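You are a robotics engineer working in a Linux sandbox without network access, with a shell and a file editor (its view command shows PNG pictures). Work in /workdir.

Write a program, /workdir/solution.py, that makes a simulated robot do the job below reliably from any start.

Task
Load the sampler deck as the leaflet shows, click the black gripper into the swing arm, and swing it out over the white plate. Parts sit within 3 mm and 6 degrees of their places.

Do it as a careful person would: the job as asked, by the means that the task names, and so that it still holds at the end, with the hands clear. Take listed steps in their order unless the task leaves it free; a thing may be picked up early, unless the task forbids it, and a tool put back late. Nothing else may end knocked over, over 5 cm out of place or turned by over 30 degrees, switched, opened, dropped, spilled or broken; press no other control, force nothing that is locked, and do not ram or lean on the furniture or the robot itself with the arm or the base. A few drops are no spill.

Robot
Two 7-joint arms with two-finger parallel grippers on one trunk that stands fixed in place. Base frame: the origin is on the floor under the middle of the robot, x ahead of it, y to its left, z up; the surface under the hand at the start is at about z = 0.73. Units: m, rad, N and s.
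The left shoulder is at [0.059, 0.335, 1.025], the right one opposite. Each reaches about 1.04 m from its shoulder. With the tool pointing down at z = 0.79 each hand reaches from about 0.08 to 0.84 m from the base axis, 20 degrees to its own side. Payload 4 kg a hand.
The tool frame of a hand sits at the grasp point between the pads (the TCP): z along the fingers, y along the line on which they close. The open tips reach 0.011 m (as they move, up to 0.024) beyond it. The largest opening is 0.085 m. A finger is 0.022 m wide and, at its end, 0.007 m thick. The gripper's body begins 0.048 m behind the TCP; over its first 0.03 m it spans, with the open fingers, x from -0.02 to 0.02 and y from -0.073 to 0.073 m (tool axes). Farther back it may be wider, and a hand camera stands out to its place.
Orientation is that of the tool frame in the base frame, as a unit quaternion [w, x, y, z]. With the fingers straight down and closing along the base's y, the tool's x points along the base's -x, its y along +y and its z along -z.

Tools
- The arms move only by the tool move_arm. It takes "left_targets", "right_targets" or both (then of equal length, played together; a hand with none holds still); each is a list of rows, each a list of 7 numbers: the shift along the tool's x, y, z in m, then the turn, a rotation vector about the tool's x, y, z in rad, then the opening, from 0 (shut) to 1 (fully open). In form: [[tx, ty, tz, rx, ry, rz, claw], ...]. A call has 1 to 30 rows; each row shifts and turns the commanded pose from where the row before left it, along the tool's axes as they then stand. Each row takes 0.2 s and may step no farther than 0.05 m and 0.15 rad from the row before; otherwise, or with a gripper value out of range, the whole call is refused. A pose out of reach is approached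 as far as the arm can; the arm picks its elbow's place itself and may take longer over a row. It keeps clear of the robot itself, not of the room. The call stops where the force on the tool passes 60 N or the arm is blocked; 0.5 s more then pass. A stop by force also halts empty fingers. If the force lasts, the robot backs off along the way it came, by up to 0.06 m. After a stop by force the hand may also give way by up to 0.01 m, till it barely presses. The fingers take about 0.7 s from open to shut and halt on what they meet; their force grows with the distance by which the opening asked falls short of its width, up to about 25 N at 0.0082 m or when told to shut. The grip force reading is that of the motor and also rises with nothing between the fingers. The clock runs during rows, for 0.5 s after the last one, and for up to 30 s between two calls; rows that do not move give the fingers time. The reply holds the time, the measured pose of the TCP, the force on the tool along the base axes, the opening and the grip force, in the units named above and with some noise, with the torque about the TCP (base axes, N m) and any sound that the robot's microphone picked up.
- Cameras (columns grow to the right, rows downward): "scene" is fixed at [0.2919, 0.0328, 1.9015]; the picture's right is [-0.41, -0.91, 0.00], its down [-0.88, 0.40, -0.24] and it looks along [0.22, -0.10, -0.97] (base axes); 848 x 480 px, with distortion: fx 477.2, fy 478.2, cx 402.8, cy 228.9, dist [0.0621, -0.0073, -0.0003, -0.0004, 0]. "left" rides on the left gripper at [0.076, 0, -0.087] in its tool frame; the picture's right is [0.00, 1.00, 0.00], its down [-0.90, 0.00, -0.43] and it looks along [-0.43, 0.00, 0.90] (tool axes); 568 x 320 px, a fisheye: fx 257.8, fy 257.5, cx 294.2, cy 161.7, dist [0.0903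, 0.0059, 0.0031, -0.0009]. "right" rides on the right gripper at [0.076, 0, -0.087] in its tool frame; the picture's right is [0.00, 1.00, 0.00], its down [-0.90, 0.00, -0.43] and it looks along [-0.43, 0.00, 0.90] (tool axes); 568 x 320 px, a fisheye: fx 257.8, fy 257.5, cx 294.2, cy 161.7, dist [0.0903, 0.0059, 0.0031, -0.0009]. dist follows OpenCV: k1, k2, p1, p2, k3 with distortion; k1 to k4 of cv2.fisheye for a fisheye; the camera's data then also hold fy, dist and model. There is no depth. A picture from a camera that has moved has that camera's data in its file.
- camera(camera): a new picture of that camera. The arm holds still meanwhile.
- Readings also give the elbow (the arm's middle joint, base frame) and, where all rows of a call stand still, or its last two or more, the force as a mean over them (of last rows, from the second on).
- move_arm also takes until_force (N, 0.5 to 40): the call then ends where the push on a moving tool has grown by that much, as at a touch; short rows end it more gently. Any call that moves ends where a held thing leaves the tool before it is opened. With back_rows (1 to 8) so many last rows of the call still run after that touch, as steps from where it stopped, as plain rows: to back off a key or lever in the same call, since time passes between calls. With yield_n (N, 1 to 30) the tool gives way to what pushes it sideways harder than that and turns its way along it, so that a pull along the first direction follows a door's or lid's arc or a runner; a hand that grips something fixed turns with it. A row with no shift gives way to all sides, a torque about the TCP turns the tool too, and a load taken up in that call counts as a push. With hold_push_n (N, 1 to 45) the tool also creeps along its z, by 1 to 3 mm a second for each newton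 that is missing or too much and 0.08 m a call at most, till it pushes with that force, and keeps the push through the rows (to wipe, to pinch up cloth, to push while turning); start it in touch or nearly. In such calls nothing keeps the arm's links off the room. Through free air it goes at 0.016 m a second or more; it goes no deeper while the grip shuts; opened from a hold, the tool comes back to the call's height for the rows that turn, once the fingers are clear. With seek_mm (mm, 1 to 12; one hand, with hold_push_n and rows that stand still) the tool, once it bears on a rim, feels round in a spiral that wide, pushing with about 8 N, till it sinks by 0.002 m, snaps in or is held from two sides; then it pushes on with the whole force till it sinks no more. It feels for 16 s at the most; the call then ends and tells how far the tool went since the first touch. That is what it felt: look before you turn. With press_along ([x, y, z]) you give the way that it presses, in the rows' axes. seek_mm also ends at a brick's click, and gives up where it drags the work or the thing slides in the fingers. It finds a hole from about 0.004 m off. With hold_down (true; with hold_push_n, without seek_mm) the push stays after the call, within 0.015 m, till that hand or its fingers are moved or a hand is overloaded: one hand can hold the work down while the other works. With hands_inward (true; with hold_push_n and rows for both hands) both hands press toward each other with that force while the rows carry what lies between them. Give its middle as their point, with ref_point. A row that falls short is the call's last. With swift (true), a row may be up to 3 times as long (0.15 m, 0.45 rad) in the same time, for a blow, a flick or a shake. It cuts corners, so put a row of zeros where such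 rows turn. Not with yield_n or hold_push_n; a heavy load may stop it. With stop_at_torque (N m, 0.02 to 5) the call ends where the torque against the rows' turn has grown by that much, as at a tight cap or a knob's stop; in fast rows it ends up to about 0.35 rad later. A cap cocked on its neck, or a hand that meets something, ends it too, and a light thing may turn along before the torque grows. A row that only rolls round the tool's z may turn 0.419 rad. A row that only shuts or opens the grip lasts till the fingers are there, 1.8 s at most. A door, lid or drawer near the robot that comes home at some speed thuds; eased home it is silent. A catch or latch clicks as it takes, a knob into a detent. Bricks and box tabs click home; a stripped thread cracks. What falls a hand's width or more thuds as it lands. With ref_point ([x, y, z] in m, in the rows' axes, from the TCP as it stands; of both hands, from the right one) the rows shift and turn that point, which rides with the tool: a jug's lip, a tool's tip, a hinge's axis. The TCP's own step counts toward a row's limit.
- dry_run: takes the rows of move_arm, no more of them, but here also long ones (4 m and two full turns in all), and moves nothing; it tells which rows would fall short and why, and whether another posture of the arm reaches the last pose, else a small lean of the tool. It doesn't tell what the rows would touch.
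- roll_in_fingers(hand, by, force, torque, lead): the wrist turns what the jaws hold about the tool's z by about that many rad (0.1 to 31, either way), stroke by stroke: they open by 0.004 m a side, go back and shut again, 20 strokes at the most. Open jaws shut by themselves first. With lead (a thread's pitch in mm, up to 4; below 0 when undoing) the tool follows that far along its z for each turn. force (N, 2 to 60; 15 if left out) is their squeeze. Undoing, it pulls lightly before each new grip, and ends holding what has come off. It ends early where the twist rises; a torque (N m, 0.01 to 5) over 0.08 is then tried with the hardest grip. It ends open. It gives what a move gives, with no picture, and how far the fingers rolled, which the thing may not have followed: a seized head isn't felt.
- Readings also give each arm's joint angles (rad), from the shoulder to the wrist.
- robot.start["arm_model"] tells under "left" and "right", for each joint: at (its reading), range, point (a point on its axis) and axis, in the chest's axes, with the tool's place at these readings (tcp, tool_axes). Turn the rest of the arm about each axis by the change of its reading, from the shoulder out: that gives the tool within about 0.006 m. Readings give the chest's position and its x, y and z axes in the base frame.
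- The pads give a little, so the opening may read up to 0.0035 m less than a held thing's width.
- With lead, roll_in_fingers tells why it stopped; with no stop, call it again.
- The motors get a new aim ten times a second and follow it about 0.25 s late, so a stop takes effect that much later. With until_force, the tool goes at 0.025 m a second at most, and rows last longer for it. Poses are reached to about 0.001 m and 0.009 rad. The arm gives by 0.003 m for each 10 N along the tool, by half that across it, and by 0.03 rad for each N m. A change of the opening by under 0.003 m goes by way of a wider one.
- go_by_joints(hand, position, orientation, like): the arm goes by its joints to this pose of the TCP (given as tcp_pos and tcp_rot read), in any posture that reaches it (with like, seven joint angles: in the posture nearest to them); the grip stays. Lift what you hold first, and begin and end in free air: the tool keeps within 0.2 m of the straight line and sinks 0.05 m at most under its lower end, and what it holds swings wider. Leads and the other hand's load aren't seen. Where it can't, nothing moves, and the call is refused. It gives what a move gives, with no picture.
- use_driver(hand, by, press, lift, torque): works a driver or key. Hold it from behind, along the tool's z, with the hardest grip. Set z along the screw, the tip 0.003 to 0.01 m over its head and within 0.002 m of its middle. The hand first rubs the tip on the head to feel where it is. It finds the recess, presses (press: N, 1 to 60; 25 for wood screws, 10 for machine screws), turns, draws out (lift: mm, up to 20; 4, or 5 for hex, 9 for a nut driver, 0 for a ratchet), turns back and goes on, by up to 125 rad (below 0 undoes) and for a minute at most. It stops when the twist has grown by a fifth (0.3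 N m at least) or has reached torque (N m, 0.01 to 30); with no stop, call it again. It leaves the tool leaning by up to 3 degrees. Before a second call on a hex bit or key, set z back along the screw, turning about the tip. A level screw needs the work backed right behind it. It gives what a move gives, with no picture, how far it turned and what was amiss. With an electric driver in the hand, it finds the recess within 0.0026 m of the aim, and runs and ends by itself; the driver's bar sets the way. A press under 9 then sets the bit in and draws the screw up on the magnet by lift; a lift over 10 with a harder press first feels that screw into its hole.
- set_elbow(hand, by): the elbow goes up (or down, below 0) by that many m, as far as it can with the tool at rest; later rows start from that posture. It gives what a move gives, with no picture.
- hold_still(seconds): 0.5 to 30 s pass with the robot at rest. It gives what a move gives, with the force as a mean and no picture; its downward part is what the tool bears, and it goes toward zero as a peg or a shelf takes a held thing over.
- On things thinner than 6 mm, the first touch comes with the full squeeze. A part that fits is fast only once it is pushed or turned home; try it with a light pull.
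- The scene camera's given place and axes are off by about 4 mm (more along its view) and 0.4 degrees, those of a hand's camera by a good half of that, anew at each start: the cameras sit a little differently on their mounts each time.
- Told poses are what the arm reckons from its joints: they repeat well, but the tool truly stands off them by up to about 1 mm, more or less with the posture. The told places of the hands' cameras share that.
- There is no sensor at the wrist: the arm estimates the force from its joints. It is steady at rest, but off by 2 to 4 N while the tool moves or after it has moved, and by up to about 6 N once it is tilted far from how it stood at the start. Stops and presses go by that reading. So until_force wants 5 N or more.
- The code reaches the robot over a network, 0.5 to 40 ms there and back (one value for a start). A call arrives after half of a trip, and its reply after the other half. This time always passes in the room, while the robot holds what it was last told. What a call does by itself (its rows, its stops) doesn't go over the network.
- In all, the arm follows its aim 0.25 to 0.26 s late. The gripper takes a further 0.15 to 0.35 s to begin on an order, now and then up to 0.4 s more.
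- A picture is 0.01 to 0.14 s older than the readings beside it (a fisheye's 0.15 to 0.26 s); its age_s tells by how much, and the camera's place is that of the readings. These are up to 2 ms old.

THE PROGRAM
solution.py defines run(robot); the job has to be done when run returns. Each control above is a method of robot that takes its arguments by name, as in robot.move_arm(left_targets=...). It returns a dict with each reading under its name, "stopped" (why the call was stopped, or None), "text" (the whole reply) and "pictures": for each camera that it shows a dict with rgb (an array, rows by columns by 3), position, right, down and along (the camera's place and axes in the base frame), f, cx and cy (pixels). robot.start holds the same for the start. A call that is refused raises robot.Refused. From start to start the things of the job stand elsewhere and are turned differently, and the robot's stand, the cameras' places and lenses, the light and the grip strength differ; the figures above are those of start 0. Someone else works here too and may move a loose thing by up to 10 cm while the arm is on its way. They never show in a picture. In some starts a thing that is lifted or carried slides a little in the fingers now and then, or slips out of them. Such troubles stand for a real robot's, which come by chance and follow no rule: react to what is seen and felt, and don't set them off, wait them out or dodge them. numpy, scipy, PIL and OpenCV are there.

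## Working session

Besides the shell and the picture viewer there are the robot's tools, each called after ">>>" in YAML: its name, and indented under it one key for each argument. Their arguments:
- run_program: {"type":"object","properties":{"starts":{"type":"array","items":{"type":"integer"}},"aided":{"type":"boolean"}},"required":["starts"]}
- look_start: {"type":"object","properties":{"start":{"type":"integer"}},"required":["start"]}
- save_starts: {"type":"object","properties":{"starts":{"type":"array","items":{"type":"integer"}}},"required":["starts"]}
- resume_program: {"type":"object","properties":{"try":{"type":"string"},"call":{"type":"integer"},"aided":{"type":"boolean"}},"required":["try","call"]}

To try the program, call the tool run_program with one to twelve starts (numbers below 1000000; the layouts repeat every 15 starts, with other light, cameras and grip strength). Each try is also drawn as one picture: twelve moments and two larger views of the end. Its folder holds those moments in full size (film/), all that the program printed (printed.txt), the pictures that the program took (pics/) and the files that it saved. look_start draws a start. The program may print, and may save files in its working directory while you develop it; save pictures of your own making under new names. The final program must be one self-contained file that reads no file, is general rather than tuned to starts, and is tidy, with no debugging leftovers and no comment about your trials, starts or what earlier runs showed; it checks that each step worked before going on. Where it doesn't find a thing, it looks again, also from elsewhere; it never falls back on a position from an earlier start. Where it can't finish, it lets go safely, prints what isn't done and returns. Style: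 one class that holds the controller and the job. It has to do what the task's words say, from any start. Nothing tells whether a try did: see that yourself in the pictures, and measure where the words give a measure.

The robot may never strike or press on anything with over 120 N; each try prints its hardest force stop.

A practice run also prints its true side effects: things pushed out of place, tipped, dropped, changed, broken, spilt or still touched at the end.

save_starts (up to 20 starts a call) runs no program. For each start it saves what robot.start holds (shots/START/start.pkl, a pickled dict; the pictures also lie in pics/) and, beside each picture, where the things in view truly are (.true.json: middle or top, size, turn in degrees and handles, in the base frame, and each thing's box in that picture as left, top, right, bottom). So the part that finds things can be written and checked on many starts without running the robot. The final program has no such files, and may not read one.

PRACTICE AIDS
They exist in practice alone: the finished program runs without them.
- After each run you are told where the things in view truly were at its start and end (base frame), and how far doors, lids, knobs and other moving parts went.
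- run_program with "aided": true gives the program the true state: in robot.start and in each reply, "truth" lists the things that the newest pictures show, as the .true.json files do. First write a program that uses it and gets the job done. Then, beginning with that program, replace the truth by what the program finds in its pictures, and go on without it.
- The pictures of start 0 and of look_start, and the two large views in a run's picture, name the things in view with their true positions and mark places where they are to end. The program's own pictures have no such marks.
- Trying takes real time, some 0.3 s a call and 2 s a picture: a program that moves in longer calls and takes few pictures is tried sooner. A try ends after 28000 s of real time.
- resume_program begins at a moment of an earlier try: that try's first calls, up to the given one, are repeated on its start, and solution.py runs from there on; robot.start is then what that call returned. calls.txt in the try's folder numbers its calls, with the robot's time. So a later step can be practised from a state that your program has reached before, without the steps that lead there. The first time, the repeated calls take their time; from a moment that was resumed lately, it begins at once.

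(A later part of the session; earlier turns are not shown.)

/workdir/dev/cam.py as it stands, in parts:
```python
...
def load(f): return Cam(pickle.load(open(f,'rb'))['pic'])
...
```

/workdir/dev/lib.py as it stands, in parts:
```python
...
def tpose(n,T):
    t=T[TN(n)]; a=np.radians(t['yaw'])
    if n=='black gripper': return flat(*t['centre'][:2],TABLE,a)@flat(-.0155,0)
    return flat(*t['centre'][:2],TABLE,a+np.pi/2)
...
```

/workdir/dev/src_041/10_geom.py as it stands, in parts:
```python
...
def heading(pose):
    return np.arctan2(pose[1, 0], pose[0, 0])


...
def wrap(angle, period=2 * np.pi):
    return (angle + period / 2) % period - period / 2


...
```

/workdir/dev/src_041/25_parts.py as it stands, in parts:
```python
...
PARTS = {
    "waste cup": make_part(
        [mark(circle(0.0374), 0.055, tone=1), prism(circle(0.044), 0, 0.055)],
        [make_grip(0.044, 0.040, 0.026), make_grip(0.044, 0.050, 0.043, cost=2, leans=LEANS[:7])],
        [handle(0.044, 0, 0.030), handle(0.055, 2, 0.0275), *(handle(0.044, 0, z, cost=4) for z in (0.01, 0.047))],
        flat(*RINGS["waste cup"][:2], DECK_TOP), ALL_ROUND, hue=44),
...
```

```bash
cd /workdir && pkill -f t46.py; cat src/50_robot.py; cat src/15_arm.py
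```

```text
# ---------------------------------------------------------------- the job

class DeckLoader:
    """Finds the parts, loads the sampler deck, mounts the gripper and swings it over the plate."""

    class Setback(Exception):
        """An attempt went wrong and has to be made anew."""

    class Unfinished(Exception):
        """A step of the job can't be done."""

    def __init__(self, robot):
        self.robot = robot
        self.station = {hand: np.array([0, 0, 0, side * (np.pi - robot.start[hand + "_joint angles"][6]), 0, 0])
                        for hand, side in SIDE.items()}
        self.opening = {hand: OPEN for hand in SIDE}
        self.mount = {hand: np.eye(4) for hand in SIDE}  # how each camera sits off its told pose
        self.white = {hand: np.ones(3) for hand in SIDE}  # each camera's colour cast
        self.poses = {}  # where things were last seen
        self.seated = []  # the parts that are on their places
        self.strays = []  # the parts that have to be found again
        self.doubts = {name: 0 for name in PARTS}  # how often each part was missed where it was expected
        self.failures = []  # the plans that failed in the present step
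        self.jams = 0  # how often the present part has stopped on a rim
        self.clicked = False  # whether the socket's catch was heard to take
        self.load = None  # what is in the fingers
        self.reply = None
        self.note(robot.start)

    # ------------------------------------------------------------ moving

    def note(self, reply):
        """Takes in the robot's latest readings."""
        self.reply = reply
        self.clicked = self.clicked or "snap" in str(reply.get("heard", ""))
        for hand in SIDE:
            self.station[hand] = pose_station(told_tool(reply, hand), self.station[hand][3])

    def tool(self, hand):
        return station_pose(self.station[hand])

    def station_for(self, hand, pose):
        return pose_station(pose, self.station[hand][3])

    def move(self, paths, still=0, step=0.047, **options):
        """Leads hands through lists of stations, then rests for some rows. Tells whether nothing stopped them."""
        tracks = {hand: interpolate([self.station[hand], *path], step) for hand, path in paths.items()}
        count = max(map(len, tracks.values())) + still
        tracks = {hand: [self.station[hand], *track, *[track[-1]] * (count - len(track))]
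                  for hand, track in tracks.items()}
        for first in range(0, count, 30):
            pieces = {hand: track[first:first + 31] for hand, track in tracks.items()}
            rows = {hand + "_targets": tool_rows(piece, self.opening[hand]) for hand, piece in pieces.items()}
            reply = self.robot.move_arm(**rows, **options)
            arrived = not reply["stopped"]
            for hand, piece in pieces.items():
                misses = [pose_distance(station_pose(station), told_tool(reply, hand)) for station in piece]
                self.station[hand] = piece[np.argmin(misses)]
                arrived = arrived and misses[-1] < 0.02
            self.note(reply)
            if not arrived:
                return False
        return True

    def press(self, hand, station, step):
        """Moves gently to a station; one stop may be noise in the force, a second one is a touch."""
        return any(self.move({hand: [station]}, step=step, until_force=force) for force in (8, 10))

    def set_fingers(self, hand, opening):
        self.opening[hand] = opening
        self.move({hand: []}, still=6)

    def travel(self, hand, goal, still=SETTLE):
        """Leads a hand, with what it holds, round all known things to a station."""
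        sag = posture(hand, self.station[hand]).elbow - self.reply[hand + "_elbow"][2]
        if sag > 0.025 and not self.load:
            self.note(self.robot.set_elbow(hand=hand, by=float(sag)))
        points = hand_points(round(max(self.opening[hand], self.reply[hand + "_opening"]), 3))[::2]
        if self.load:
            outline = self.load.part.points
            points = np.r_[points, apply(inverse(self.load.hold), np.r_[outline, outline - (0, 0, 0.008)])]
        path = route(hand, self.station[hand], goal, points, self.obstacles(), bool(self.load))
        if path is None:
            raise self.Setback("no free way was found")
        if not self.move({hand: path}, still):
            raise self.Setback(self.reply["stopped"] or "the hand fell short of its goal")

    def park(self, hand):
        station = np.array([0.41, 0.56 * SIDE[hand], 1.0, np.pi * SIDE[hand], 0, 0])
        if np.linalg.norm(self.station[hand] - station) > 0.05:
            self.travel(hand, station, still=0)
        self.turn_shoulder_forward(hand)

    def park_both(self):
        for hand in SIDE:
            with suppress(self.Setback):
                self.park(hand)

    def turn_shoulder_forward(self, hand):
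        """Brings an arm whose shoulder is turned backward into the posture in which it reaches across the table."""
        joints, position, orientation = (self.reply[hand + key] for key in ("_joint angles", "_tcp_pos", "_tcp_rot"))
        if abs(joints[0]) > np.pi / 2 and joints[1] < 0:
            with suppress(self.robot.Refused):
                self.note(self.robot.go_by_joints(hand=hand, position=position, orientation=orientation,
                                                  like=[0, 0.5, 0, joints[3], 0, *joints[5:]]))

    def draw_back(self, hand):
        self.move({hand: [within_reach(hand, self.station_for(hand, backed(self.tool(hand))))]}, SETTLE, 0.02)

    def let_go(self, hand, opening):
        self.load = None
        self.set_fingers(hand, opening)
        self.draw_back(hand)

    # ------------------------------------------------------------ looking

    def view_of(self, hand, picture):
        view = make_view(picture, hand, self.tool(hand), self.reply[hand + "_opening"])
        view.pose, view.white = view.told @ self.mount[hand], self.white[hand]
        return view

    def look(self, hand):
        return self.view_of(hand, self.robot.camera(camera=hand)["pictures"][hand])

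    def look_with_both(self, left, right):
        self.move({"left": [left], "right": [right]}, still=SETTLE)
        return [self.look(hand) for hand in SIDE]

    def look_around(self, point, distance=0.3):
        """Pictures of a place from three sides, taken by the hand that is nearer."""
        hand = "left" if point[1] > 0 else "right"
        with suppress(self.Setback):
            self.park(OTHER[hand])
        self.opening[hand] = OPEN
        views = []
        for yaw, lean_x, lean_y in ((115, 10, 0), (180, 0, 0), (245, 10, 0)):
            with suppress(self.Setback):
                self.travel(hand, viewpoint(hand, point, distance, SIDE[hand] * yaw, lean_x, lean_y))
            views.append(self.look(hand))
        return views

    def survey(self, turn=0):
        """Pictures of the whole table, with both hands turned by some degrees from their usual way."""
        views = []
        for x, y, lean in ((-0.19, 0.13, 0), (0, 0.13, 20), (0.17, 0.13, 35), (0.17, -0.09, 35), (0, -0.09, 20),
                           (-0.19, -0.09, 0)):
            stations = [viewpoint(hand, self.on_deck((x, y + 0.24 * side, 0)), 0.38, (180 + turn) * side, lean)
                        for hand, side in SIDE.items()]
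            views += self.look_with_both(*stations)
        return views

    def on_deck(self, points):
        return apply(self.poses["deck"], points)

    def work_area(self):
        """The middle of the part of the table on which loose parts are looked for, and how far it spans."""
        return self.on_deck((0.02, 0.02, 0))[:2], (0.38, 0.52)

    def things(self, *without):
        """The shapes and poses of everything known, except the named things."""
        fixtures = [(model, self.poses["deck"] @ pose) for model, pose in FIXTURES]
        return fixtures + [(MODELS[name], pose) for name, pose in self.poses.items() if name not in without]

    def solids(self, *without):
        return [solid for thing in self.things(*without) for solid in placed_solids(*thing)]

    def obstacles(self):
        return self.solids() + [TABLE_TOP]

    def goal(self, name):
        """The pose in which a part belongs."""
        return self.poses[PARTS[name].base] @ PARTS[name].place

    def register(self, view, others=()):
        """Corrects a view by the deck and what is seated on it; returns the correction."""
        fixed = scene([(MODELS[name], self.poses[name]) for name in ("deck", "swing arm", *self.seated)])
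        fit = fit_pose([view], fixed, np.eye(4), (0.001,) * 3 + (0.004,) * 3, (4, 2.5, 1.5), others, axes=view.tool)
        correction = inverse(fit.pose)
        view.pose, view.tool = correction @ view.pose, correction @ view.tool
        return correction

    # ------------------------------------------------------------ finding things

    def find_deck(self):
        """Looks for the deck in the first pictures and, till it is found, from other places over the table."""
        views = [self.view_of(hand, self.robot.start["pictures"][hand]) for hand in SIDE]
        yaws = np.radians(np.arange(-21, 22, 1.5))
        for aim in (None, (0.6, 0.0), (0.6, 0.15), (0.6, -0.15), (0.45, 0.0)):
            if aim:
                stations = [viewpoint(hand, (aim[0], aim[1] + 0.15 * side, TABLE), 0.42, 180 * side, 15)
                            for hand, side in SIDE.items()]
                views = self.look_with_both(*stations)
            guesses = search(views, DECK, np.eye(4), (0.6, 0), (0.35, 0.55), yaws, 3, 0.003)
            fits = [fit_pose(views, DECK, guess.pose, (0.01, 0.01, 0, 0, 0, 0.03)) for guess in guesses]
            best = max(fits, key=lambda fit: fit.agreement, default=None)
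            if best and best.agreement > LIKELY:
                self.poses["deck"] = best.pose
                return
        raise self.Unfinished("the deck was not found")

    def calibrate(self, views):
        """Fits the deck's place and the way both cameras sit on their mounts to all the pictures at once."""
        start = self.poses["deck"]

        def unpack(x):
            return start @ flat(x[0], x[1], 0, x[2]), {"left": frame(x[3:6], x[6:9]), "right": frame(x[9:12], x[12:])}

        def errors(x):
            deck, mount = unpack(x)
            return np.concatenate([edge_errors(m, deck, m.view.told @ mount[m.view.hand]) for m in matches])

        x = np.zeros(15)
        sigma = np.array([0.01, 0.01, 0.03] + 2 * ([0.002] * 3 + [0.004] * 3))
        for reach in (7, 5, 3, 2, 1.5):
            matches = [m for m in (match_edges(view, DECK, self.poses["deck"], reach) for view in views) if m]
            x = robust_solve(errors, np.concatenate([match.weight for match in matches]), x, sigma, 0.6 * reach)
            self.poses["deck"], self.mount = unpack(x)
            for view in views:
                view.pose = view.told @ self.mount[view.hand]
        table = self.on_deck([(x, y, 0) for x in np.arange(-0.3, 0.13, 0.02) for y in np.arange(-0.42, 0.45, 0.02)
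                              if abs(x) > 0.12 or abs(y) > 0.19])
        for hand in SIDE:
            self.white[hand] = white_balance([view for view in views if view.hand == hand], table)
        for view in views:
            view.white = self.white[view.hand]

    def find_leaflet(self, views):
        """Finds the leaflet's stand behind the deck, which the hands have to keep clear of."""
        feet = search(views, LEAFLET, np.eye(4), self.on_deck((0.18, -0.05, 0))[:2], (0.07, 0.12),
                      np.radians(np.arange(-12, 13, 1.5)), 1, 0.003)
        for foot in feet:
            near = nearest_views(views, foot.pose, 8)
            fits = [fit_pose(near, LEAFLET, foot.pose @ flat(0, y), (0.005, 0.02, 0, 0, 0, 0.02), (9, 5, 2.5, 1.5))
                    for y in np.arange(-0.135, 0.14, 0.015)]
            self.poses["leaflet"] = max(fits, key=lambda fit: fit.agreement).pose

    def find_swing_arm(self, views):
        """Finds the angle of the swing arm, by the gripper too once that is in it."""
        pivot = self.poses["deck"] @ flat(*PIVOT, 0, -np.pi / 2)
        mounted = "black gripper" in self.seated
        model = scene([(SWING_ARM, np.eye(4))] + [(MODELS["black gripper"], PARTS["black gripper"].place)] * mounted)
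        near, others = nearest_views(views, pivot, 6), self.solids("swing arm", *["black gripper"] * mounted)
        fits = [fit_pose(near, model, pivot @ flat(0, 0, 0, -angle), (0, 0, 0, 0, 0, 0.1), others=others)
                for angle in np.radians(np.arange(0, 91, 5))]
        arm = max(fits, key=lambda fit: fit.agreement).pose
        self.poses["swing arm"] = pivot if abs(wrap(heading(arm) - heading(pivot))) < AT_STOP else arm
        if mounted:
            self.poses["black gripper"] = self.goal("black gripper")

    def find_parts(self, views):
        """Looks for the parts that are not yet known, standing anywhere on the table."""
        for name in SEARCH_ORDER:
            if name not in self.poses:
                fit = locate(views, PARTS[name], *self.work_area(), self.solids())
                self.log("note", name, "found %.2f" % fit.merit)
                if fit.merit > FOUND:
                    self.poses[name] = fit.pose

    def find_all(self):
        """Finds the deck, calibrates the cameras on it and finds everything else; looks again for what is missing."""
        self.find_deck()
        for hand in SIDE:
            self.turn_shoulder_forward(hand)
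        views = []
        for yaw, lean in ((90, -15), (270, 15)):
            views += self.look_with_both(viewpoint("left", self.on_deck((-0.04, 0.15, 0)), 0.3, yaw, 10, lean),
                                         viewpoint("right", self.on_deck((-0.04, -0.15, 0)), 0.3, yaw - 360, 10, lean))
        views += self.survey()
        self.calibrate(views)
        self.find_leaflet(views)
        self.find_swing_arm(views)
        self.find_parts(views)
        for turn in (50, -50):
            if not set(PARTS) <= set(self.poses):
                self.find_parts(self.survey(turn))
        missing = [name for name in PARTS if name not in self.poses]
        if missing:
            raise self.Unfinished("not found: " + ", ".join(missing))

    def notice_strays(self, view):
        """Notes the loose parts that have left their places in a picture; tells whether there are any."""
        for name in PARTS:
            if name in self.poses and name not in self.seated + self.strays and self.doubts[name] < 3:
                if is_gone(view, PARTS[name], self.poses[name], self.solids(name)):
                    self.log("note", name, "STRAY")
                    self.doubts[name] += 1
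                    self.strays.append(name)
        return bool(self.strays)

    def find_astray(self, name, views, centre, span):
        """The best fit of a part on its place, or standing or lying on the table or the deck."""
        for view in views[:3]:
            self.notice_strays(view)
        part, goal = PARTS[name], self.goal(name)
        best = fit_resting(nearest_views(views, goal), part, goal, self.solids("deck"))
        if best.merit < SURE:
            known = scene(self.things(*self.strays))
            views = [unexplained(view, known) for view in views]
            best = likeliest([best, locate_fallen(views, part, centre, span, self.poses["deck"], known.solids)])
        self.log("astray", name, best)
        return best

    def find_again(self, name, last):
        """Looks for a part round the place where it was last and, unless it is plainly there, all over the table."""
        self.strays = [other for other in self.strays if other != name]
        self.poses.pop(name, None)
        best = self.find_astray(name, self.look_around((*last[:2], TABLE)), last[:2], (0.17, 0.17))
        for turn in (0, 50):
            if best.merit < LIKELY or (turn == 0 and len(self.failures) > 1):
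                self.park_both()
                best = likeliest([best, self.find_astray(name, self.survey(turn), *self.work_area())])
        if best.merit < FOUND:
            raise self.Unfinished(f"the {name} was lost")
        self.poses[name] = best.pose

# ---------------------------------------------------------------- the arms
# A station is a tool pose as [x, y, z, yaw, lean toward x, lean toward y]. The yaw counts on past half a turn, as
# the wrist does; at 0 the hand's camera stands toward the robot.

SIDE = {"left": 1, "right": -1}
OTHER = {"left": "right", "right": "left"}
DOWN = np.diag([-1.0, 1.0, -1.0])
BONES = (0.421, 0.314)  # upper arm and forearm
SHOULDER = np.array([0.059, 0.335, 1.025])  # of the left arm


def station_pose(station):
    return frame(station[:3], turning((station[5], -station[4], 0)) @ turning((0, 0, station[3])) @ DOWN)


def pose_station(pose, near_yaw):
    """The station of a pose, with the yaw that is nearest to a given one."""
    along = pose[:3, 2]
    lean = unit(along[:2]) * np.arccos(np.clip(-along[2], -1, 1))
    yaw = heading(turning((-lean[1], lean[0], 0)) @ pose[:3, :3] @ DOWN)
    return np.array([*pose[:3, 3], near_yaw + wrap(yaw - near_yaw), *lean])


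def told_tool(reply, hand):
    """A tool's pose as the robot reports it."""
    w, x, y, z = reply[hand + "_tcp_rot"]
    return frame(reply[hand + "_tcp_pos"], Rotation.from_quat([x, y, z, w]).as_matrix())


def shifted(station, shift):
    return station + np.r_[shift, 0, 0, 0]


def arm_span(hand, station):
    """The line from the shoulder to the wrist."""
    return apply(station_pose(station), (0, 0, -0.31)) - SHOULDER * (1, SIDE[hand], 1)


def posture(hand, station):
    """The arm with its elbow on top: its length, the upper arm's rise, the wrist's bend downward and its twist."""
    span = arm_span(hand, station)
    length, azimuth = np.linalg.norm(span), np.arctan2(span[1], span[0])
    rise, fall = (np.arccos(np.clip((a * a + length ** 2 - b * b) / (2 * a * length), -1, 1))
                  for a, b in (BONES, BONES[::-1]))
    elevation = np.arcsin(span[2] / length)
    forearm = turning((0, 0, azimuth)) @ turning((0, np.pi / 2 - elevation + fall, 0))
    x, _, z = forearm.T @ station_pose(station)[:3, :3]
    twist = station[3] - azimuth
    twist += wrap(np.arctan2(-z[1], -z[0]) - twist)
    return Record(length=length, rise=np.degrees(elevation + rise), bend=np.degrees(np.arctan2(x[2], z[2])),
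                  twist=np.degrees(SIDE[hand] * twist), elbow=SHOULDER[2] + BONES[0] * np.sin(elevation + rise))


def strain(hand, station):
    """How near a station is to the arm's limits and singular postures: 0 at ease, over 1 out of reach."""
    arm = posture(hand, station)
    to_other_shoulder = np.linalg.norm(arm_span(OTHER[hand], station))
    return max(0, (arm.length - 0.66) / 0.06, (0.33 - arm.length) / 0.06, (arm.rise - 72) / 10, (22 - arm.bend) / 16,
               (arm.bend - 95) / 15, (50 - arm.twist) / 40, (arm.twist - 290) / 45, (0.42 - to_other_shoulder) / 0.1)


def within_reach(hand, station):
    """The station, drawn toward the shoulder or pushed from it as far as the arm demands."""
    span = arm_span(hand, station)
    outward = np.r_[unit(span[:2]), 0]
    station = shifted(station, -max(np.linalg.norm(span[:2]) - np.sqrt(0.72 ** 2 - span[2] ** 2), 0) * outward)
    while posture(hand, station).rise > 81.5:
        station = shifted(station, 0.01 * outward)
    return station


def viewpoint(hand, target, distance, yaw, lean_x=0.0, lean_y=0.0):
    """The station from which the hand's camera looks at a point; angles in degrees."""
    station = np.r_[target, np.radians([yaw, lean_x, lean_y])]
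    station[:3] = apply(station_pose(station), np.array([0.43, 0, -0.903]) * distance - (0.076, 0, -0.087))
    return within_reach(hand, station)


def interpolate(stations, step=0.047, turn=0.12):
    """Evenly spaced stations along a path, without its first."""
    result = []
    for a, b in zip(stations, stations[1:]):
        size = max(np.linalg.norm((b - a)[:3]) / step, np.linalg.norm((b - a)[3:]) / turn)
        result += list(np.linspace(a, b, int(np.ceil(size - 0.002)) + 1)[1:])
    return result or [stations[-1]]


def tool_rows(stations, opening):
    """The rows of move_arm that lead from the first station through the others."""
    poses = [station_pose(station) for station in stations]
    steps = [inverse(a) @ b for a, b in zip(poses, poses[1:])]
    return [np.r_[step[:3, 3], turn_of(step), min(opening / OPEN, 1)].tolist() for step in steps]
```

```bash
cd /workdir && cat src/10_geom.py; sed -n '/^def fit_gripped/,$p' src/35_search.py; cat dev/cup.py; cat dev/lib.py; cat build.sh final.sh
```

```text
# ---------------------------------------------------------------- geometry

def unit(v):
    return v / (np.linalg.norm(v, axis=-1, keepdims=True) + 1e-12)


def turning(vector):
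    """The rotation matrix of a rotation vector."""
    return cv2.Rodrigues(np.array(vector, float))[0]


def turn_of(pose):
    """The rotation vector of a pose."""
    return Rotation.from_matrix(pose[:3, :3]).as_rotvec()


def frame(position=(0, 0, 0), rotation=(0, 0, 0)):
    """A 4 x 4 pose from a position and a rotation vector or matrix."""
    pose = np.eye(4)
    pose[:3, :3] = rotation if np.ndim(rotation) == 2 else turning(rotation)
    pose[:3, 3] = position
    return pose


def flat(x, y, z=0.0, yaw=0.0):
    """A level pose."""
    return frame((x, y, z), (0, 0, yaw))


def moved(pose, shift):
    return frame(pose[:3, 3] + shift, pose[:3, :3])


def apply(pose, points):
    return np.asarray(points, float) @ pose[:3, :3].T + pose[:3, 3]


def heading(pose):
    return np.arctan2(pose[1, 0], pose[0, 0])


def level_axes(across):
    """Axes with y along a line on which fingers close, x level and z upward."""
    x = unit(np.cross(across, (0, 0, 1)))
    return np.c_[x, across, np.cross(x, across)]


def pose_distance(a, b):
    """How far two poses are apart, with a turn counted by its sweep at 0.1 m."""
    return np.linalg.norm((a - b)[:3, 3]) + 0.1 * np.linalg.norm(turn_of(inverse(a) @ b))


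def wrap(angle, period=2 * np.pi):
    return (angle + period / 2) % period - period / 2


def rectangle(dx, dy, x=0.0, y=0.0):
    return np.array([[1, -1], [1, 1], [-1, 1], [-1, -1]]) * (dx / 2, dy / 2) + (x, y)


def bevelled(dx, dy, bevel):
    """A rectangle with its corners cut off."""
    return np.stack([rectangle(dx, dy) - np.sign(rectangle(dx, dy)) * np.array(cuts) * bevel
                     for cuts in ([(1, 0), (0, 1)] * 2, [(0, 1), (1, 0)] * 2)], 1).reshape(-1, 2)


def circle(diameter, x=0.0, y=0.0, corners=24):
    angle = np.arange(corners) * 2 * np.pi / corners
    radius = diameter / (1 + np.cos(np.pi / corners))
    return radius * np.c_[np.cos(angle), np.sin(angle)] + (x, y)


def sample_edges(start, end, face_a, face_b, crease, inner, tone):
    """Points along edges; a row holds point, tangent, both faces' normals, a point inside, crease, tone."""
    rows = []
    for a, b, fa, fb, sharp in zip(start, end, face_a, face_b, crease):
        count = max(1, int(np.linalg.norm(b - a) / 0.0037))
        for t in (np.arange(count) + 0.5) / count:
            rows.append([*(a + t * (b - a)), *unit(b - a), *fa, *fb, *inner, sharp, tone])
    return np.array(rows)


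def prism(outline, low, high, pose=np.eye(4), tone=0, creases=True):
    """A convex solid over a counterclockwise outline; tone 1: darker than its ground, -1: brighter."""
    count = len(outline)
    bottom, top = (apply(pose, np.c_[outline, np.full(count, z)]) for z in (low, high))
    up = np.tile(pose[:3, 2], (count, 1))
    walls = unit(np.cross(np.roll(top, -1, 0) - top, up))
    before = np.roll(walls, 1, 0)
    corners = np.r_[bottom, top]
    edges = sample_edges(np.r_[bottom, top, bottom], np.r_[np.roll(bottom, -1, 0), np.roll(top, -1, 0), top],
                         np.r_[walls, walls, walls], np.r_[-up, up, before],
                         np.r_[np.ones(2 * count), (walls * before).sum(1) < 0.8] * creases, corners.mean(0), tone)
    normals = np.r_[walls, up[:1], -up[:1]]
    planes = np.c_[normals, -(normals * np.r_[top, top[:1], bottom[:1]]).sum(1)]
    return Record(edges=edges, planes=planes, corners=corners)


def mark(outline, height, pose=np.eye(4), tone=0):
    """A figure on a face: a hole, a screw head, the inside of a rim."""
    line = apply(pose, np.c_[outline, np.full(len(outline), height)])
    up = np.tile(pose[:3, 2], (len(line), 1))
    edges = sample_edges(line, np.roll(line, -1, 0), up, up, np.ones(len(line)), line.mean(0), tone)
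    return Record(edges=edges, planes=None, corners=line)


def unseen(solid, below=np.inf):
    """A solid that takes up room but shows no edges below some height."""
    return Record(edges=solid.edges[solid.edges[:, 2] > below], planes=solid.planes, corners=solid.corners)


def shape(*pieces):
    """Solids and marks joined to one rigid thing."""
    solids = [piece for piece in pieces if piece.planes is not None]
    return Record(edges=np.concatenate([piece.edges for piece in pieces]),
                  solids=[piece for piece in solids if np.ptp(piece.corners, axis=0).min() > 0.0065],
                  corners=np.concatenate([piece.corners for piece in solids or pieces]))


def placed_solids(model, pose):
    """A shape's solids at a pose."""
    back = inverse(pose)
    return [Record(planes=solid.planes @ back, corners=apply(pose, solid.corners)) for solid in model.solids]


def scene(things):
    """Pairs of a shape and its pose, joined to one shape in the base frame."""
    edges = []
    for model, pose in things:
        rows = model.edges
        directions = (rows[:, 3:12].reshape(-1, 3) @ pose[:3, :3].T).reshape(-1, 9)
        edges.append(np.c_[apply(pose, rows[:, :3]), directions, apply(pose, rows[:, 12:15]), rows[:, 15:]])
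    return Record(edges=np.concatenate(edges), solids=[solid for thing in things for solid in placed_solids(*thing)])


def gaps(points, solids, limit):
    """For each solid that comes within the limit of the points, how near it comes (below 0: they meet)."""
    low, high = points.min(0), points.max(0)
    result = []
    for solid in solids:
        begin, end = solid.corners.min(0) - limit, solid.corners.max(0) + limit
        if (begin < high).all() and (end > low).all():
            near = points[((points > begin) & (points < end)).all(1)]
            if len(near):
                result.append((near @ solid.planes[:, :3].T + solid.planes[:, 3]).max(1).min())
    return np.array([*result, limit]).clip(None, limit)


def hidden(points, eye, solids, skin=0.0004):
    """Which of the points lie behind one of the solids as seen from the eye."""
    result = np.zeros(len(points), bool)
    for solid in solids:
        depth = points @ solid.planes[:, :3].T + solid.planes[:, 3] + skin
        rate = (eye - points) @ solid.planes[:, :3].T
        cross = -depth / np.where(np.abs(rate) < 1e-9, 1e-9, rate)
        enter = np.where(rate < 0, cross, 0).max(1).clip(0)
        leave = np.where(rate >= 0, cross, 1).min(1).clip(None, 1)
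        result |= enter < leave
    return result


def ground_under(places, solids, limit):
    """The height of the table, or of the highest solid that ends below a limit, at each of some places."""
    ground = np.full(len(places), TABLE)
    for solid in solids:
        if (solid.corners[:, :2].min(0) < places.max(0)).all() and (solid.corners[:, :2].max(0) > places.min(0)).all():
            rate = np.where(np.abs(solid.planes[:, 2]) < 1e-9, 1e-9, solid.planes[:, 2])
            cross = -(places @ solid.planes[:, :2].T + solid.planes[:, 3]) / rate
            low, high = cross[:, rate < 0].max(1), cross[:, rate > 0].min(1)
            ground = np.where((low < high) & (high < limit), np.maximum(ground, high), ground)
    return ground


def fit_gripped(view, part, grip, hold, pose):
    """Fits a part that the fingers have just centred where it rests at a pose; hold is the grip as it was planned."""
    miss = inverse(pose @ hold) @ view.tool
    hold = hold @ frame(miss[:3, 3] * (1, 0, 1), turn_of(miss) * (0, 1, 0))
    return fit_held(view, part, grip, hold, (0.0015, 0.001, 0.0006, 0.004, 0.007, 0.006), (4, 2.5, 1.5))


def follow_held(view, load):
    """Fits a carried part anew: as it sat before, unless the picture speaks clearly for a slide in the fingers."""
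    def slid(drop, pitch=0.0):
        freedom = ((0.0008, 0.0003, 0.001, 0.002, 0.018, 0.002) if pitch
                   else (0.0002, 0.0003, 0.0004, 0.003, 0.002, 0.003))
        return fit_held(view, load.part, load.grip, load.hold, freedom, (4 if pitch else 2.5, 1.5), drop, pitch)

    best = slid(0)
    sunk = best_of(slid(drop) for drop in np.arange(0.0015, 0.027, 0.0012))
    if sunk.merit > best.merit + 0.1:
        best = sunk
    if load.may_turn and best.merit < 0.85 * load.merit:
        turned = best_of(slid(drop, side * pitch) for drop in (0, 0.003, 0.006, 0.01, 0.014)
                         for pitch in (0.04, 0.08, 0.13, 0.19, 0.26, 0.35, 0.45) for side in (1, -1))
        if turned.merit > 1.3 * best.merit:
            best = turned
    return best


def fit_resting(views, part, pose, others, tilt=0.03):
    """Fits a part near a pose, free to lie a little high or aslant."""
    yaw = tilt * (not part.round or not stands(pose))
    fit = fit_pose(views, part.model, pose, (0.002, 0.002, 0.002, tilt, tilt, yaw), (5, 3, 1.5), others)
    return judged(views, part, fit, others)


def polished(views, part, fit, others):
    """Tilts and shifts the fit of a fallen part for as long as that clearly betters it."""
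    while fit.merit < SURE:
        middle = apply(fit.pose, part.middle)
        steps = [frame(middle + (*shift, 0), (*tilt, 0)) @ frame(-middle)
                 for nudge in NUDGES[:5] for shift, tilt in ((0.004 * nudge, (0, 0)), ((0, 0), 0.08 * nudge))]
        better = best_of(fit_resting(views, part, step @ fit.pose, others, 0.06) for step in steps[1:])
        if better.merit < fit.merit + 0.08:
            break
        fit = better
    return fit


def unexplained(view, known):
    """A view without those of its edges that belong to a known shape."""
    match, taken = match_edges(view, known, np.eye(4), 2), np.zeros(view.clear.shape, np.uint8)
    for pixel in match.target[match.weight > 0.3] if match else ():
        cv2.circle(taken, pixel.round().astype(int), 2, 1, -1)
    return Record(**{**vars(view), "clear": view.clear & (taken == 0)})


def locate_fallen(views, part, centre, span, deck, others):
    """The best fit of a part that stands or lies near a centre, on the deck or on what that holds."""
    fits = []
    for rest in [rest for rest in resting_ways(part) if stands(rest) or way_up(part, rest)]:
        for level in (0, DECK_TOP, 0.03, 0.05):
            area = (deck[:2, 3], DECK_SIZE / 2 + 0.04) if level else (centre, span)
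            fits.append(locate(views, part, *area, others, moved(rest, (0, 0, level))))
        if fits[0].merit > SURE:
            break
    middle = part.core.mean(0)
    turn_over = frame(middle, (np.pi, 0, 0)) @ frame(-middle)
    refined = []
    for fit in sorted((fit for fit in fits if fit.count), key=lambda fit: -fit.merit * fit.count ** 0.3)[:4]:
        near = nearest_views(views, fit.pose)
        fit = polished(near, part, fit, others)
        refined += [fit, fit_resting(near, part, fit.pose @ turn_over, others)] if part.handles else [fit]
    return likeliest(fit for fit in refined if fit.merit > FOUND and has_room(part, fit.pose, [*others, TABLE_TOP]))


def resting_ways(part):
    """Poses in which a part can rest on a level ground, upright first."""
    middle = part.middle
    if part.round:
        ups = [(0, 1, 0), (0, 0, -1)]
    else:
        planes = ConvexHull(part.model.corners).equations
        feet = middle - (planes @ np.r_[middle, 1])[:, None] * planes[:, :3]
        ups = -planes[(feet @ planes[:, :3].T + planes[:, 3]).max(1) < 1e-6, :3]
    rests = [np.eye(4)]
    for up in ups:
        if all((rest @ flat(0, 0, 0, turn))[2, :3] @ up < 0.98 for rest in rests for turn in part.turns):
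            axis = unit(np.cross(up, (0, 0, 1))) if up[2] > -0.999 else np.eye(3)[0]
            pose = frame(rotation=axis * np.arccos(np.clip(up[2], -1, 1)))
            rests.append(moved(pose, -np.r_[apply(pose, middle)[:2], apply(pose, part.model.corners)[:, 2].min()]))
    return rests


def stands(pose):
    return pose[2, 2] > 0.9


def is_leaning(pose):
    return 0.65 < pose[2, 2] <= 0.9


def facing(part, pose, goal):
    """Of the poses in which a part looks the same, the one nearest to the goal."""
    turn = heading(inverse(pose) @ goal)
    return pose @ flat(0, 0, 0, turn - (0 if part.round else wrap(turn, 2 * np.pi / len(part.turns))))


def misplacement(part, pose, goal):
    """How far the farthest corner of a part is from where it belongs."""
    return np.linalg.norm(apply(facing(part, pose, goal), part.points) - apply(goal, part.points), axis=1).max()



class Cup(Dev):
    def move(s,paths,still=0,step=0.047,**kw):
        if s.load and len(paths[s.load.hand])>2: s.say('PATH\n',np.round(np.array([s.station[s.load.hand],*paths[s.load.hand]]),3))
        return super().move(paths,still,step,**kw)
def run(robot):
    d=Cup(robot)
    try:
        d.find_all(); d.say({k:np.round([*v[:2,3],np.degrees(heading(v))],3).tolist() for k,v in d.poses.items()}); d.install('waste cup'); d.finish()
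    except Exception: print(traceback.format_exc()[-400:]); d.say(traceback.format_exc()[-900:])
import sys,pickle,glob,json,os,time
exec(''.join(open(f).read() for f in sorted(glob.glob('/workdir/src/*.py'))))
np.set_printoptions(precision=4,suppress=True,linewidth=160)
def tool_of(r,h):
    q=r[h+'_tcp_rot']; return frame(r[h+'_tcp_pos'],Rotation.from_quat([*q[1:],q[0]]).as_matrix())
def loadv(f):
    d=pickle.load(open(f,'rb')); r=d['r']; p=d['pic']
    n=os.path.basename(f); h=d.get('hand') or ('left' if n[0] in 'th' else 'right')
    tool=make_view(p).told@inverse(frame([.0758,0,-.0865],[-0.3485,-0.3485,1.5428]))
    v=make_view(p,h,tool,d.get('opening',OPEN)); v.truth={t['name']:t for t in d.get('truth') or []}; v.name=os.path.basename(f)[:-4]
    return v
def save(f,im): cv2.imwrite(f,np.ascontiguousarray(im[:,:,::-1]))
def overlay(v,items,sc=4,box=None,reach=2,size=None,mask=False):
    ms=[m for m in (match_edges(v,s,T,reach) for s,T in items) if m]
    uv=np.concatenate([m.target-m.offset[:,None]*m.across for m in ms]) if ms else np.array([[284,160.]])
    if size:
        c=(uv.min(0)+uv.max(0))/2; sc=min(size/(np.ptp(uv,axis=0).max()+16),10); o=c-size/sc/2; wh=(size,size)
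    else: o=np.zeros(2); wh=(int(v.rgb.shape[1]*sc),int(v.rgb.shape[0]*sc))
    rgb=v.rgb.copy()
    if mask: rgb[~v.clear,0]=200
    im=cv2.warpAffine(rgb,np.float32([[sc,0,-o[0]*sc],[0,sc,-o[1]*sc]]),wh,flags=cv2.INTER_CUBIC)
    for m in ms:
        p=m.target-m.offset[:,None]*m.across
        for a,w,of in zip(p,m.weight,m.offset):
            cv2.circle(im,tuple(((a-o)*sc*16).astype(int)),18,(0,255,0) if w>.3 and abs(of)<.8 else (255,0,255),-1,cv2.LINE_AA,4)
    cv2.putText(im,getattr(v,'name',''),(3,14),0,.5,(255,255,0),1)
    return im
def tile(ims,cols):
    ims=list(ims)
    while len(ims)%cols: ims.append(ims[0]*0)
    return np.vstack([np.hstack(ims[i:i+cols]) for i in range(0,len(ims),cols)])
def rectify(v,T,w,h,res):
    u=(np.arange(int(round(w/res)))+.5)*res-w/2; t=h/2-(np.arange(int(round(h/res)))+.5)*res
    P=apply(T,np.stack([*np.meshgrid(u,t),np.zeros((len(t),len(u)))],-1)); uv=project(v,P).astype(np.float32)
    return cv2.remap(v.rgb,uv[...,0],uv[...,1],cv2.INTER_CUBIC)
def grid(im,res,step=0.01):
    im=im.copy(); h,w=im.shape[:2]; ov=im.copy()
    for i in range(-80,81):
        c=(255,0,255) if i%5==0 else (0,255,255)
        x=int(round(w/2+i*step/res-.5)); y=int(round(h/2+i*step/res-.5))
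        cv2.line(ov,(x,0),(x,h),c,1); cv2.line(ov,(0,y),(w,y),c,1)
    return cv2.addWeighted(im,0.7,ov,0.3,0)
MOUNTS=pickle.load(open('/workdir/dev/mounts.pkl','rb'))
def cal(f,s):
    v=loadv(f); m=MOUNTS[s][1][v.hand]; v.pose=v.told@frame(m[:3],m[3:]); return v
def loadset(s):
    d=pickle.load(open(f'/workdir/set/{s}.pkl','rb')); V=[]
    for i,(p,h,tool,op) in enumerate(d['rec']):
        v=make_view(p,h,tool,op); v.pose=v.told@d['mount'][h]; v.name=f'{s}/{i}'; V.append(v)
    return Record(views=V,truth=d['truth'],deck=d['deck'],mount=d['mount'],s=s)
def mosaic(V,T,w,h,res):
    u=(np.arange(int(round(w/res)))+.5)*res-w/2; t=h/2-(np.arange(int(round(h/res)))+.5)*res
    P=apply(T,np.stack([*np.meshgrid(u,t),np.zeros((len(t),len(u)))],-1)); best=np.zeros(P.shape[:2]); im=np.zeros(P.shape,np.uint8)
    for v in V:
        uv=project(v,P); q=unit(v.pose[:3,3]-P)[...,2]*in_sight(v,uv); m=q>best; best[m]=q[m]; im[m]=lookup(v.rgb,uv)[m]
    return im
TN=lambda n:{'black gripper':'plate gripper'}.get(n,n.replace(' tube',' cryo tube'))
def tpose(n,T):
    t=T[TN(n)]; a=np.radians(t['yaw'])
    if n=='black gripper': return flat(*t['centre'][:2],TABLE,a)@flat(-.0155,0)
    return flat(*t['centre'][:2],TABLE,a+np.pi/2)
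def perr(n,pose,true):
    e=np.linalg.norm((pose-true)[:2,3])*1000
    a=0 if PARTS[n].round else np.degrees(abs(wrap(heading(pose)-heading(true),2*np.pi/len(PARTS[n].turns))))
    return e,a
def balance(d):
    g=apply(d.deck,[(x,y,0) for x in np.arange(-.3,.13,.02) for y in np.arange(-.42,.45,.02) if abs(x)>.12 or abs(y)>.19])
    for h in SIDE:
        w=white_balance([v for v in d.views[:16] if v.hand==h],g)
        for v in d.views:
            if v.hand==h: v.white=w
    return d
def runview(run,n):
    d=pickle.load(open(f'/workdir/runs/{run}/v{n:03}.pkl','rb')); v=Record(**d['view']); v.image=cv2.GaussianBlur(v.rgb.astype(np.float32),(0,0),0.6); v.name=f'{run}/{n}'; v.d=d
    return v
#!/bin/bash
cd /workdir; cat src/*.py "$@" > solution.py; python -m py_compile solution.py && wc -l solution.py
#!/bin/bash
cd /workdir
cat src/*.py | grep -v '^\s*self\.log(' | python -c "
import sys
s=sys.stdin.read(); stub='\n    def log(self, *a):\n        pass\n'; assert s.count(stub)==1
open('solution.py','w').write(s.replace(stub,''))"
python -m py_compile solution.py && wc -l solution.py && md5sum solution.py
```

```bash
cd /workdir && head -3 /tmp/o0; cat dev/hooks.py; cat dev/sub.py; grep -n "def hand_points" -A22 src/20_models.py; grep -n "def tip_reach" -A8 src/20_models.py; grep -n "def fit_held" -A22 src/35_search.py;  grep -n "def has_room" -A8 src/*.py
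```

```text
# {'waste cup': [0.016, 0.022], 'dye vial': [0.011, 0.019], 'tube block': [0.001, 0.017], 'blue trough': [0.013, 0.023], 'orange trough': [0.014, 0.016], 'tip rack': [0.022, 0.026], 'purple tube': [0.002, 0.009], 'green tube': [0.026, 0.027], 'yellow tube': [0.019, 0.02], 'red tube': [0.008, 0.026], 'assay plate': [0.015, 0.015], 'plate cover': [0.003, 0.012], 'black gripper': [0.002, 0.003]} 0.9225573152926597
0 0 ['orange trough:room(yellow tube)', 'orange trough:NOPLAN[0.212, 0.44]'] 56s
2 2 [] 32s


import pickle, time, traceback
def _mm(x): return np.round(np.asarray(x)*1000,1).tolist()
def _diff(a,b,axes=None):
    R=np.eye(3) if axes is None else axes[:3,:3]; o=b[:3,3] if axes is None else axes[:3,3]; d=a@inverse(b)
    return f"{_mm(R.T@(apply(d,o)-o))} {np.round(np.degrees(R.T@Rotation.from_matrix(d[:3,:3]).as_rotvec()),1).tolist()}"
_TN=lambda n:{'black gripper':'plate gripper'}.get(n,n.replace(' tube',' cryo tube'))
class Dev(DeckLoader):
    def __init__(s,robot):
        s.f=open('log.txt','w'); s.j=open('joints.txt','w'); s.n=0; s.hand='left'; s.truth={}; s.fresh={}; s.calls=0; s.extra=None
        class R:
            start=robot.start; Refused=robot.Refused
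            def __getattr__(_,k):
                def call(**kw):
                    r=getattr(robot,k)(**kw); s.calls+=1
                    if r.get('truth') is not None and k=='camera':
                        s.fresh={t['name']:t for t in r['truth']}; s.truth.update(s.fresh)
                    if r.get('stopped') and 'as much as was asked' not in r['stopped']: s.say('    STOP',r['stopped'][:200])
                    if r.get('heard'): s.say('    HEARD',r['heard'])
                    odd=[x[:230] for x in r['text'].split('\n') if any(w in x.lower() for w in('sound','reach','sank','heard'))]
                    if odd and k!='dry_run': s.say('   ',k,odd)
                    if 'left_joint angles' in r: print(s.calls,k,*(x for h in SIDE for x in (r[h+'_tcp_pos'],r[h+'_joint angles'],r[h+'_elbow'])),file=s.j,flush=True)
                    return r
                return call
        super().__init__(R())
    def say(s,*a): print(f"[{s.calls} {s.reply['time_s']:.0f}s]",*a,file=s.f,flush=True)
    def look(s,hand):
        v=super().look(hand); s.n+=1; s.hand=hand
        pickle.dump(dict(view={k:x for k,x in vars(v).items() if k!='image'},poses=s.poses,seated=s.seated,truth=s.truth,fresh=s.fresh,extra=s.extra),open(f'v{s.n:03}.pkl','wb')); return v
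    def true(s,name,pose,axes=None):
        t=s.fresh.get(_TN(name))
        if not t: return ''
        c=PARTS[name].model.corners; c=apply(pose,(c.min(0)+c.max(0))/2); R=np.eye(3) if axes is None else axes[:3,:3]
        return f"TRUE-est {np.round((t['centre']-c)@R*1000).astype(int).tolist()} tilt {t['tilt']}"
    def log(s,kind,name,*a):
        h=s.hand; r=s.reply; F=f"F{r[h+'_wrist_force']} op{r[h+'_opening']} g{r[h+'_grip_force']}"
        if kind=='plan':
            p=a[0]; s.extra=(name,vars(p.grip),p.hold); s.say('=====',name,p.hand,'w',p.grip.width,'turn',round(np.degrees(heading(p.grip.aim))),'final' if p.final else 'RELAY','lean %.0f cost %.1f'%(np.degrees(np.arccos(np.clip(-p.hold[2,2],-1,1)))*np.sign(p.hold[2,0]),p.cost),_mm([p.take.opening,p.leave.opening]))
        elif kind in('take','held','inspect'): s.say(kind,name[:9] if kind=='inspect' else '',f'v{s.n}',_diff(a[0].pose,*a[1:]),'agr %.2f m %.2f n%d'%(a[0].agreement,getattr(a[0],'merit',-1),a[0].count),s.true(name,a[0].pose,*a[2:]))
        elif kind=='astray': f=a[0]; s.say(kind,name,'m %.2f'%f.merit,_mm(f.pose[:3,3]),'up %.2f'%f.pose[2,2],s.true(name,f.pose))
        elif kind=='grip': s.say(kind,F)
        elif kind=='align': s.say(kind,_mm(a[0]),'reg',_diff(a[1]@a[2].tool,a[2].tool))
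        elif kind=='seat': s.say(kind,_mm(a[0]),F)
        else: s.say(kind,name,*a)
def run(robot):
    d=Dev(robot)
    try: d.run()
    except Exception: print(traceback.format_exc()[-400:]); d.say(traceback.format_exc()[-900:])
def sub(f,a,b):
    s=open(f).read(); assert s.count(a)==1,(f,a,s.count(a)); open(f,'w').write(s.replace(a,b))
def between(f,a,b,new):
    s=open(f).read(); i=s.index(a); j=s.index(b,i); open(f,'w').write(s[:i]+new+s[j:])
22:def hand_points(opening):
23-    """Points all over the gripper, its camera and the wrist, in the tool frame."""
24-    def box(xs, half, zs):
25-        return np.array([(x, y, z) for x in xs for y in (-half, half) for z in zs])
26-
27-    pieces = [*finger_outlines(opening), box((-0.056, -0.03), 0.016, (-0.078, -0.13)),
28-              box((0.063, 0.1), 0.013, (-0.08, -0.12)), box((0.035, 0.084), 0.045, (-0.123, -0.175))]
29-    points = [np.linspace(a, b, int(np.linalg.norm(a - b) / 0.009) + 2)
30-              for piece in pieces for a, b in combinations(piece, 2)]
31-    points += [np.c_[circle(0.08 if z > -0.25 else 0.1), np.full(24, z)] for z in np.arange(-0.088, -0.36, -0.016)]
32-    points = np.concatenate(points)
33-    return points[np.unique((points / (0.006, 0.004, 0.006)).round(), axis=0, return_index=True)[1]]
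34-
35-
36-# ---------------------------------------------------------------- the things of the job
37-# Each thing has its origin under its middle and its long side along x. Places are given in the deck's frame.
38-
39-DECK_SIZE = np.array([0.210, 0.350])
40-DECK_TOP = 0.012
41-PIVOT = (0.080, -0.115)  # the axis of the swing arm
42-SLOT_X = -0.030
43-# What the leaflet puts into slots 1 to 5 (y, length, width) and into the two rings (x, y, outer diameter)
44-SLOTS = {"tip rack": (0.135, 0.100, 0.050), "tube block": (0.066, 0.112, 0.034), "blue trough": (0.010, 0.100, 0.028),
3:def tip_reach(opening):
4-    """How far the finger tips stand beyond the TCP at an opening."""
5-    return np.sqrt(0.057 ** 2 - (opening / 2 - 0.0045) ** 2) - 0.0322
6-
7-
8-def finger_outlines(opening):
9-    """Corner points of the convex pieces of the gripper, in the tool frame."""
10-    inner, tip = opening / 2, tip_reach(opening)
11-    sections = [(0.012, [(inner, tip), (inner + 0.008, tip), (inner, tip - 0.039), (inner + 0.008, tip - 0.039)]),
152:def fit_held(view, part, grip, hold, freedom, reaches, drop=0.0, pitch=0.0):
153-    """Fits a part that is in the fingers, after it has sunk and turned there by so much.
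154-
155-    hold is the tool's pose in the part's frame. freedom is given along and about these axes: level across the
156-    fingers, the line on which they close, upward.
157-    """
158-    pose = view.tool @ inverse(hold)
159-    axes = frame((pose @ grip.aim)[:3, 3], level_axes(view.tool[:3, 1]))
160-    pose = axes @ frame((0, 0, -drop), (0, pitch, 0)) @ inverse(axes) @ pose
161-    fit = judged([view], part, fit_pose([view], part.model, pose, freedom, reaches, axes=axes), ())
162-    fit.hold = inverse(fit.pose) @ view.tool
163-    return fit
164-
165-
166-def fit_gripped(view, part, grip, hold, pose):
167-    """Fits a part that the fingers have just centred where it rests at a pose; hold is the grip as it was planned."""
168-    miss = inverse(pose @ hold) @ view.tool
169-    hold = hold @ frame(miss[:3, 3] * (1, 0, 1), turn_of(miss) * (0, 1, 0))
170-    return fit_held(view, part, grip, hold, (0.0015, 0.001, 0.0006, 0.004, 0.007, 0.006), (4, 2.5, 1.5))
171-
172-
173-def follow_held(view, load):
174-    """Fits a carried part anew: as it sat before, unless the picture speaks clearly for a slide in the fingers."""
src/35_search.py:97:def has_room(part, pose, solids):
src/35_search.py-98-    """Tells whether a part could be at a pose without reaching into other things."""
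src/35_search.py-99-    return gaps(apply(pose, np.r_[part.core, part.points]), solids, 0.001).min() > -0.005
src/35_search.py-100-
src/35_search.py-101-
src/35_search.py-102-def settled(part, pose, solids, step):
src/35_search.py-103-    """The pose in which a part comes to rest, level or propped on solids that stand up to a step above its foot."""
src/35_search.py-104-    points, middle = apply(pose, np.r_[part.model.corners, part.model.edges[:, :3]]), apply(pose, part.middle)
src/35_search.py-105-    arms = (points - middle)[:, :2]
```

```bash
cd /workdir && cat > dev/t47.py <<'EOF'
exec(open('/workdir/dev/lib.py').read())
rows=[]
for s in range(15):
    d=pickle.load(open(f'/workdir/set/{s}.pkl','rb'))
    for n in PARTS:
        p=tpose(n,d['truth']); v=min((p[:2,3]-(0.059,y) for y in (.335,-.335)),key=np.linalg.norm); r=np.linalg.norm(v)
        a=np.degrees(abs(wrap(heading(p)-np.arctan2(v[1],v[0]),np.pi)))
        if r>0.68: rows.append((round(r,3),s,n,'' if PARTS[n].round else f'{a:.0f} from lengthwise yaw {np.degrees(wrap(heading(p),np.pi)):.0f}',np.round(p[:2,3],3).tolist(),np.round((p-d['deck'])[:2,3],3).tolist()))
for r in sorted(rows,reverse=True): print(*r)
print()
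for n in PARTS:
    if not PARTS[n].round: print(n,[round(np.degrees(wrap(heading(tpose(n,pickle.load(open(f'/workdir/set/{s}.pkl','rb'))['truth'])),np.pi))) for s in range(15)])
EOF
python dev/t47.py
```

```text
0.923 10 yellow tube  [0.965, 0.161] [0.29, 0.321]
0.886 3 yellow tube  [0.93, 0.173] [0.305, 0.234]
0.87 0 waste cup  [0.927, -0.39] [0.302, -0.329]
0.853 10 plate cover 71 from lengthwise yaw -80 [0.901, -0.474] [0.226, -0.314]
0.839 0 red tube  [0.885, 0.189] [0.26, 0.25]
0.83 8 green tube  [0.882, 0.231] [0.307, 0.29]
0.83 4 purple tube  [0.882, 0.226] [0.257, 0.235]
0.828 6 green tube  [0.867, 0.154] [0.241, 0.164]
0.821 11 dye vial  [0.871, -0.453] [0.296, -0.344]
0.819 2 waste cup  [0.878, -0.356] [0.304, -0.296]
0.812 8 waste cup  [0.871, -0.341] [0.296, -0.282]
0.809 5 assay plate 11 from lengthwise yaw 23 [0.85, -0.167] [0.275, -0.307]
0.806 13 purple tube  [0.856, 0.217] [0.28, 0.277]
0.801 9 green tube  [0.859, 0.286] [0.284, 0.245]
0.79 0 yellow tube  [0.837, 0.199] [0.212, 0.26]
0.787 3 waste cup  [0.836, -0.457] [0.211, -0.396]
0.778 1 yellow tube  [0.829, 0.224] [0.254, 0.233]
0.777 13 waste cup  [0.835, -0.378] [0.259, -0.318]
0.773 4 waste cup  [0.831, -0.305] [0.206, -0.296]
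0.772 11 red tube  [0.813, 0.17] [0.238, 0.279]
0.77 5 purple tube  [0.791, 0.574] [0.216, 0.434]
0.769 9 waste cup  [0.824, -0.259] [0.249, -0.3]
0.763 3 plate cover 28 from lengthwise yaw 26 [0.822, -0.362] [0.197, -0.301]
0.752 11 green tube  [0.806, 0.248] [0.231, 0.357]
0.748 6 waste cup  [0.804, -0.403] [0.178, -0.393]
0.745 5 red tube  [0.796, 0.442] [0.221, 0.302]
0.743 5 dye vial  [0.799, -0.274] [0.224, -0.414]
0.738 2 green tube  [0.797, 0.355] [0.223, 0.415]
0.737 9 orange trough 38 from lengthwise yaw 48 [0.786, 0.457] [0.211, 0.416]
0.73 7 black gripper 28 from lengthwise yaw 29 [0.789, -0.316] [0.213, -0.307]
0.729 4 blue trough 66 from lengthwise yaw -81 [0.762, 0.142] [0.137, 0.151]
0.727 1 waste cup  [0.786, -0.314] [0.211, -0.305]
0.723 10 purple tube  [0.759, 0.154] [0.084, 0.314]
0.721 12 waste cup  [0.755, -0.524] [0.18, -0.364]
0.715 11 waste cup  [0.746, -0.532] [0.171, -0.423]
0.714 11 purple tube  [0.714, -0.051] [0.139, 0.058]
0.711 10 assay plate 2 from lengthwise yaw -15 [0.752, -0.493] [0.077, -0.333]
0.71 5 green tube  [0.722, 0.081] [0.147, -0.059]
0.707 1 green tube  [0.716, -0.073] [0.141, -0.064]
0.703 8 yellow tube  [0.714, -0.081] [0.139, -0.022]
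0.7 1 purple tube  [0.716, 0.092] [0.141, 0.101]
0.697 10 blue trough 5 from lengthwise yaw -1 [0.752, 0.263] [0.077, 0.423]
0.69 11 yellow tube  [0.708, -0.101] [0.133, 0.008]
0.687 7 red tube  [0.714, 0.127] [0.139, 0.137]
0.684 13 orange trough 36 from lengthwise yaw -33 [0.742, 0.365] [0.166, 0.425]

tube block [47, 0, 76, -5, 14, -10, -84, 79, 83, 87, 88, 3, -52, 54, -79]
blue trough [-45, -84, 4, 88, -81, 22, 31, -9, -23, -71, -1, -89, -3, 35, -32]
orange trough [26, -84, 9, -58, -79, 58, 7, 27, 57, 48, -88, -9, -18, -33, -16]
tip rack [-51, -74, 32, -5, -85, 60, -11, -86, -11, 19, -50, 49, -62, -51, 5]
assay plate [-8, 1, -65, -16, -58, 23, -19, 45, -29, 16, -15, 84, 20, 10, -47]
plate cover [-28, 52, 27, 26, 5, 20, 5, 5, 11, 5, -80, -6, -7, -17, 4]
black gripper [50, 40, 38, 79, 34, -43, 55, 29, 36, -73, -75, 86, 41, 49, -71]
```

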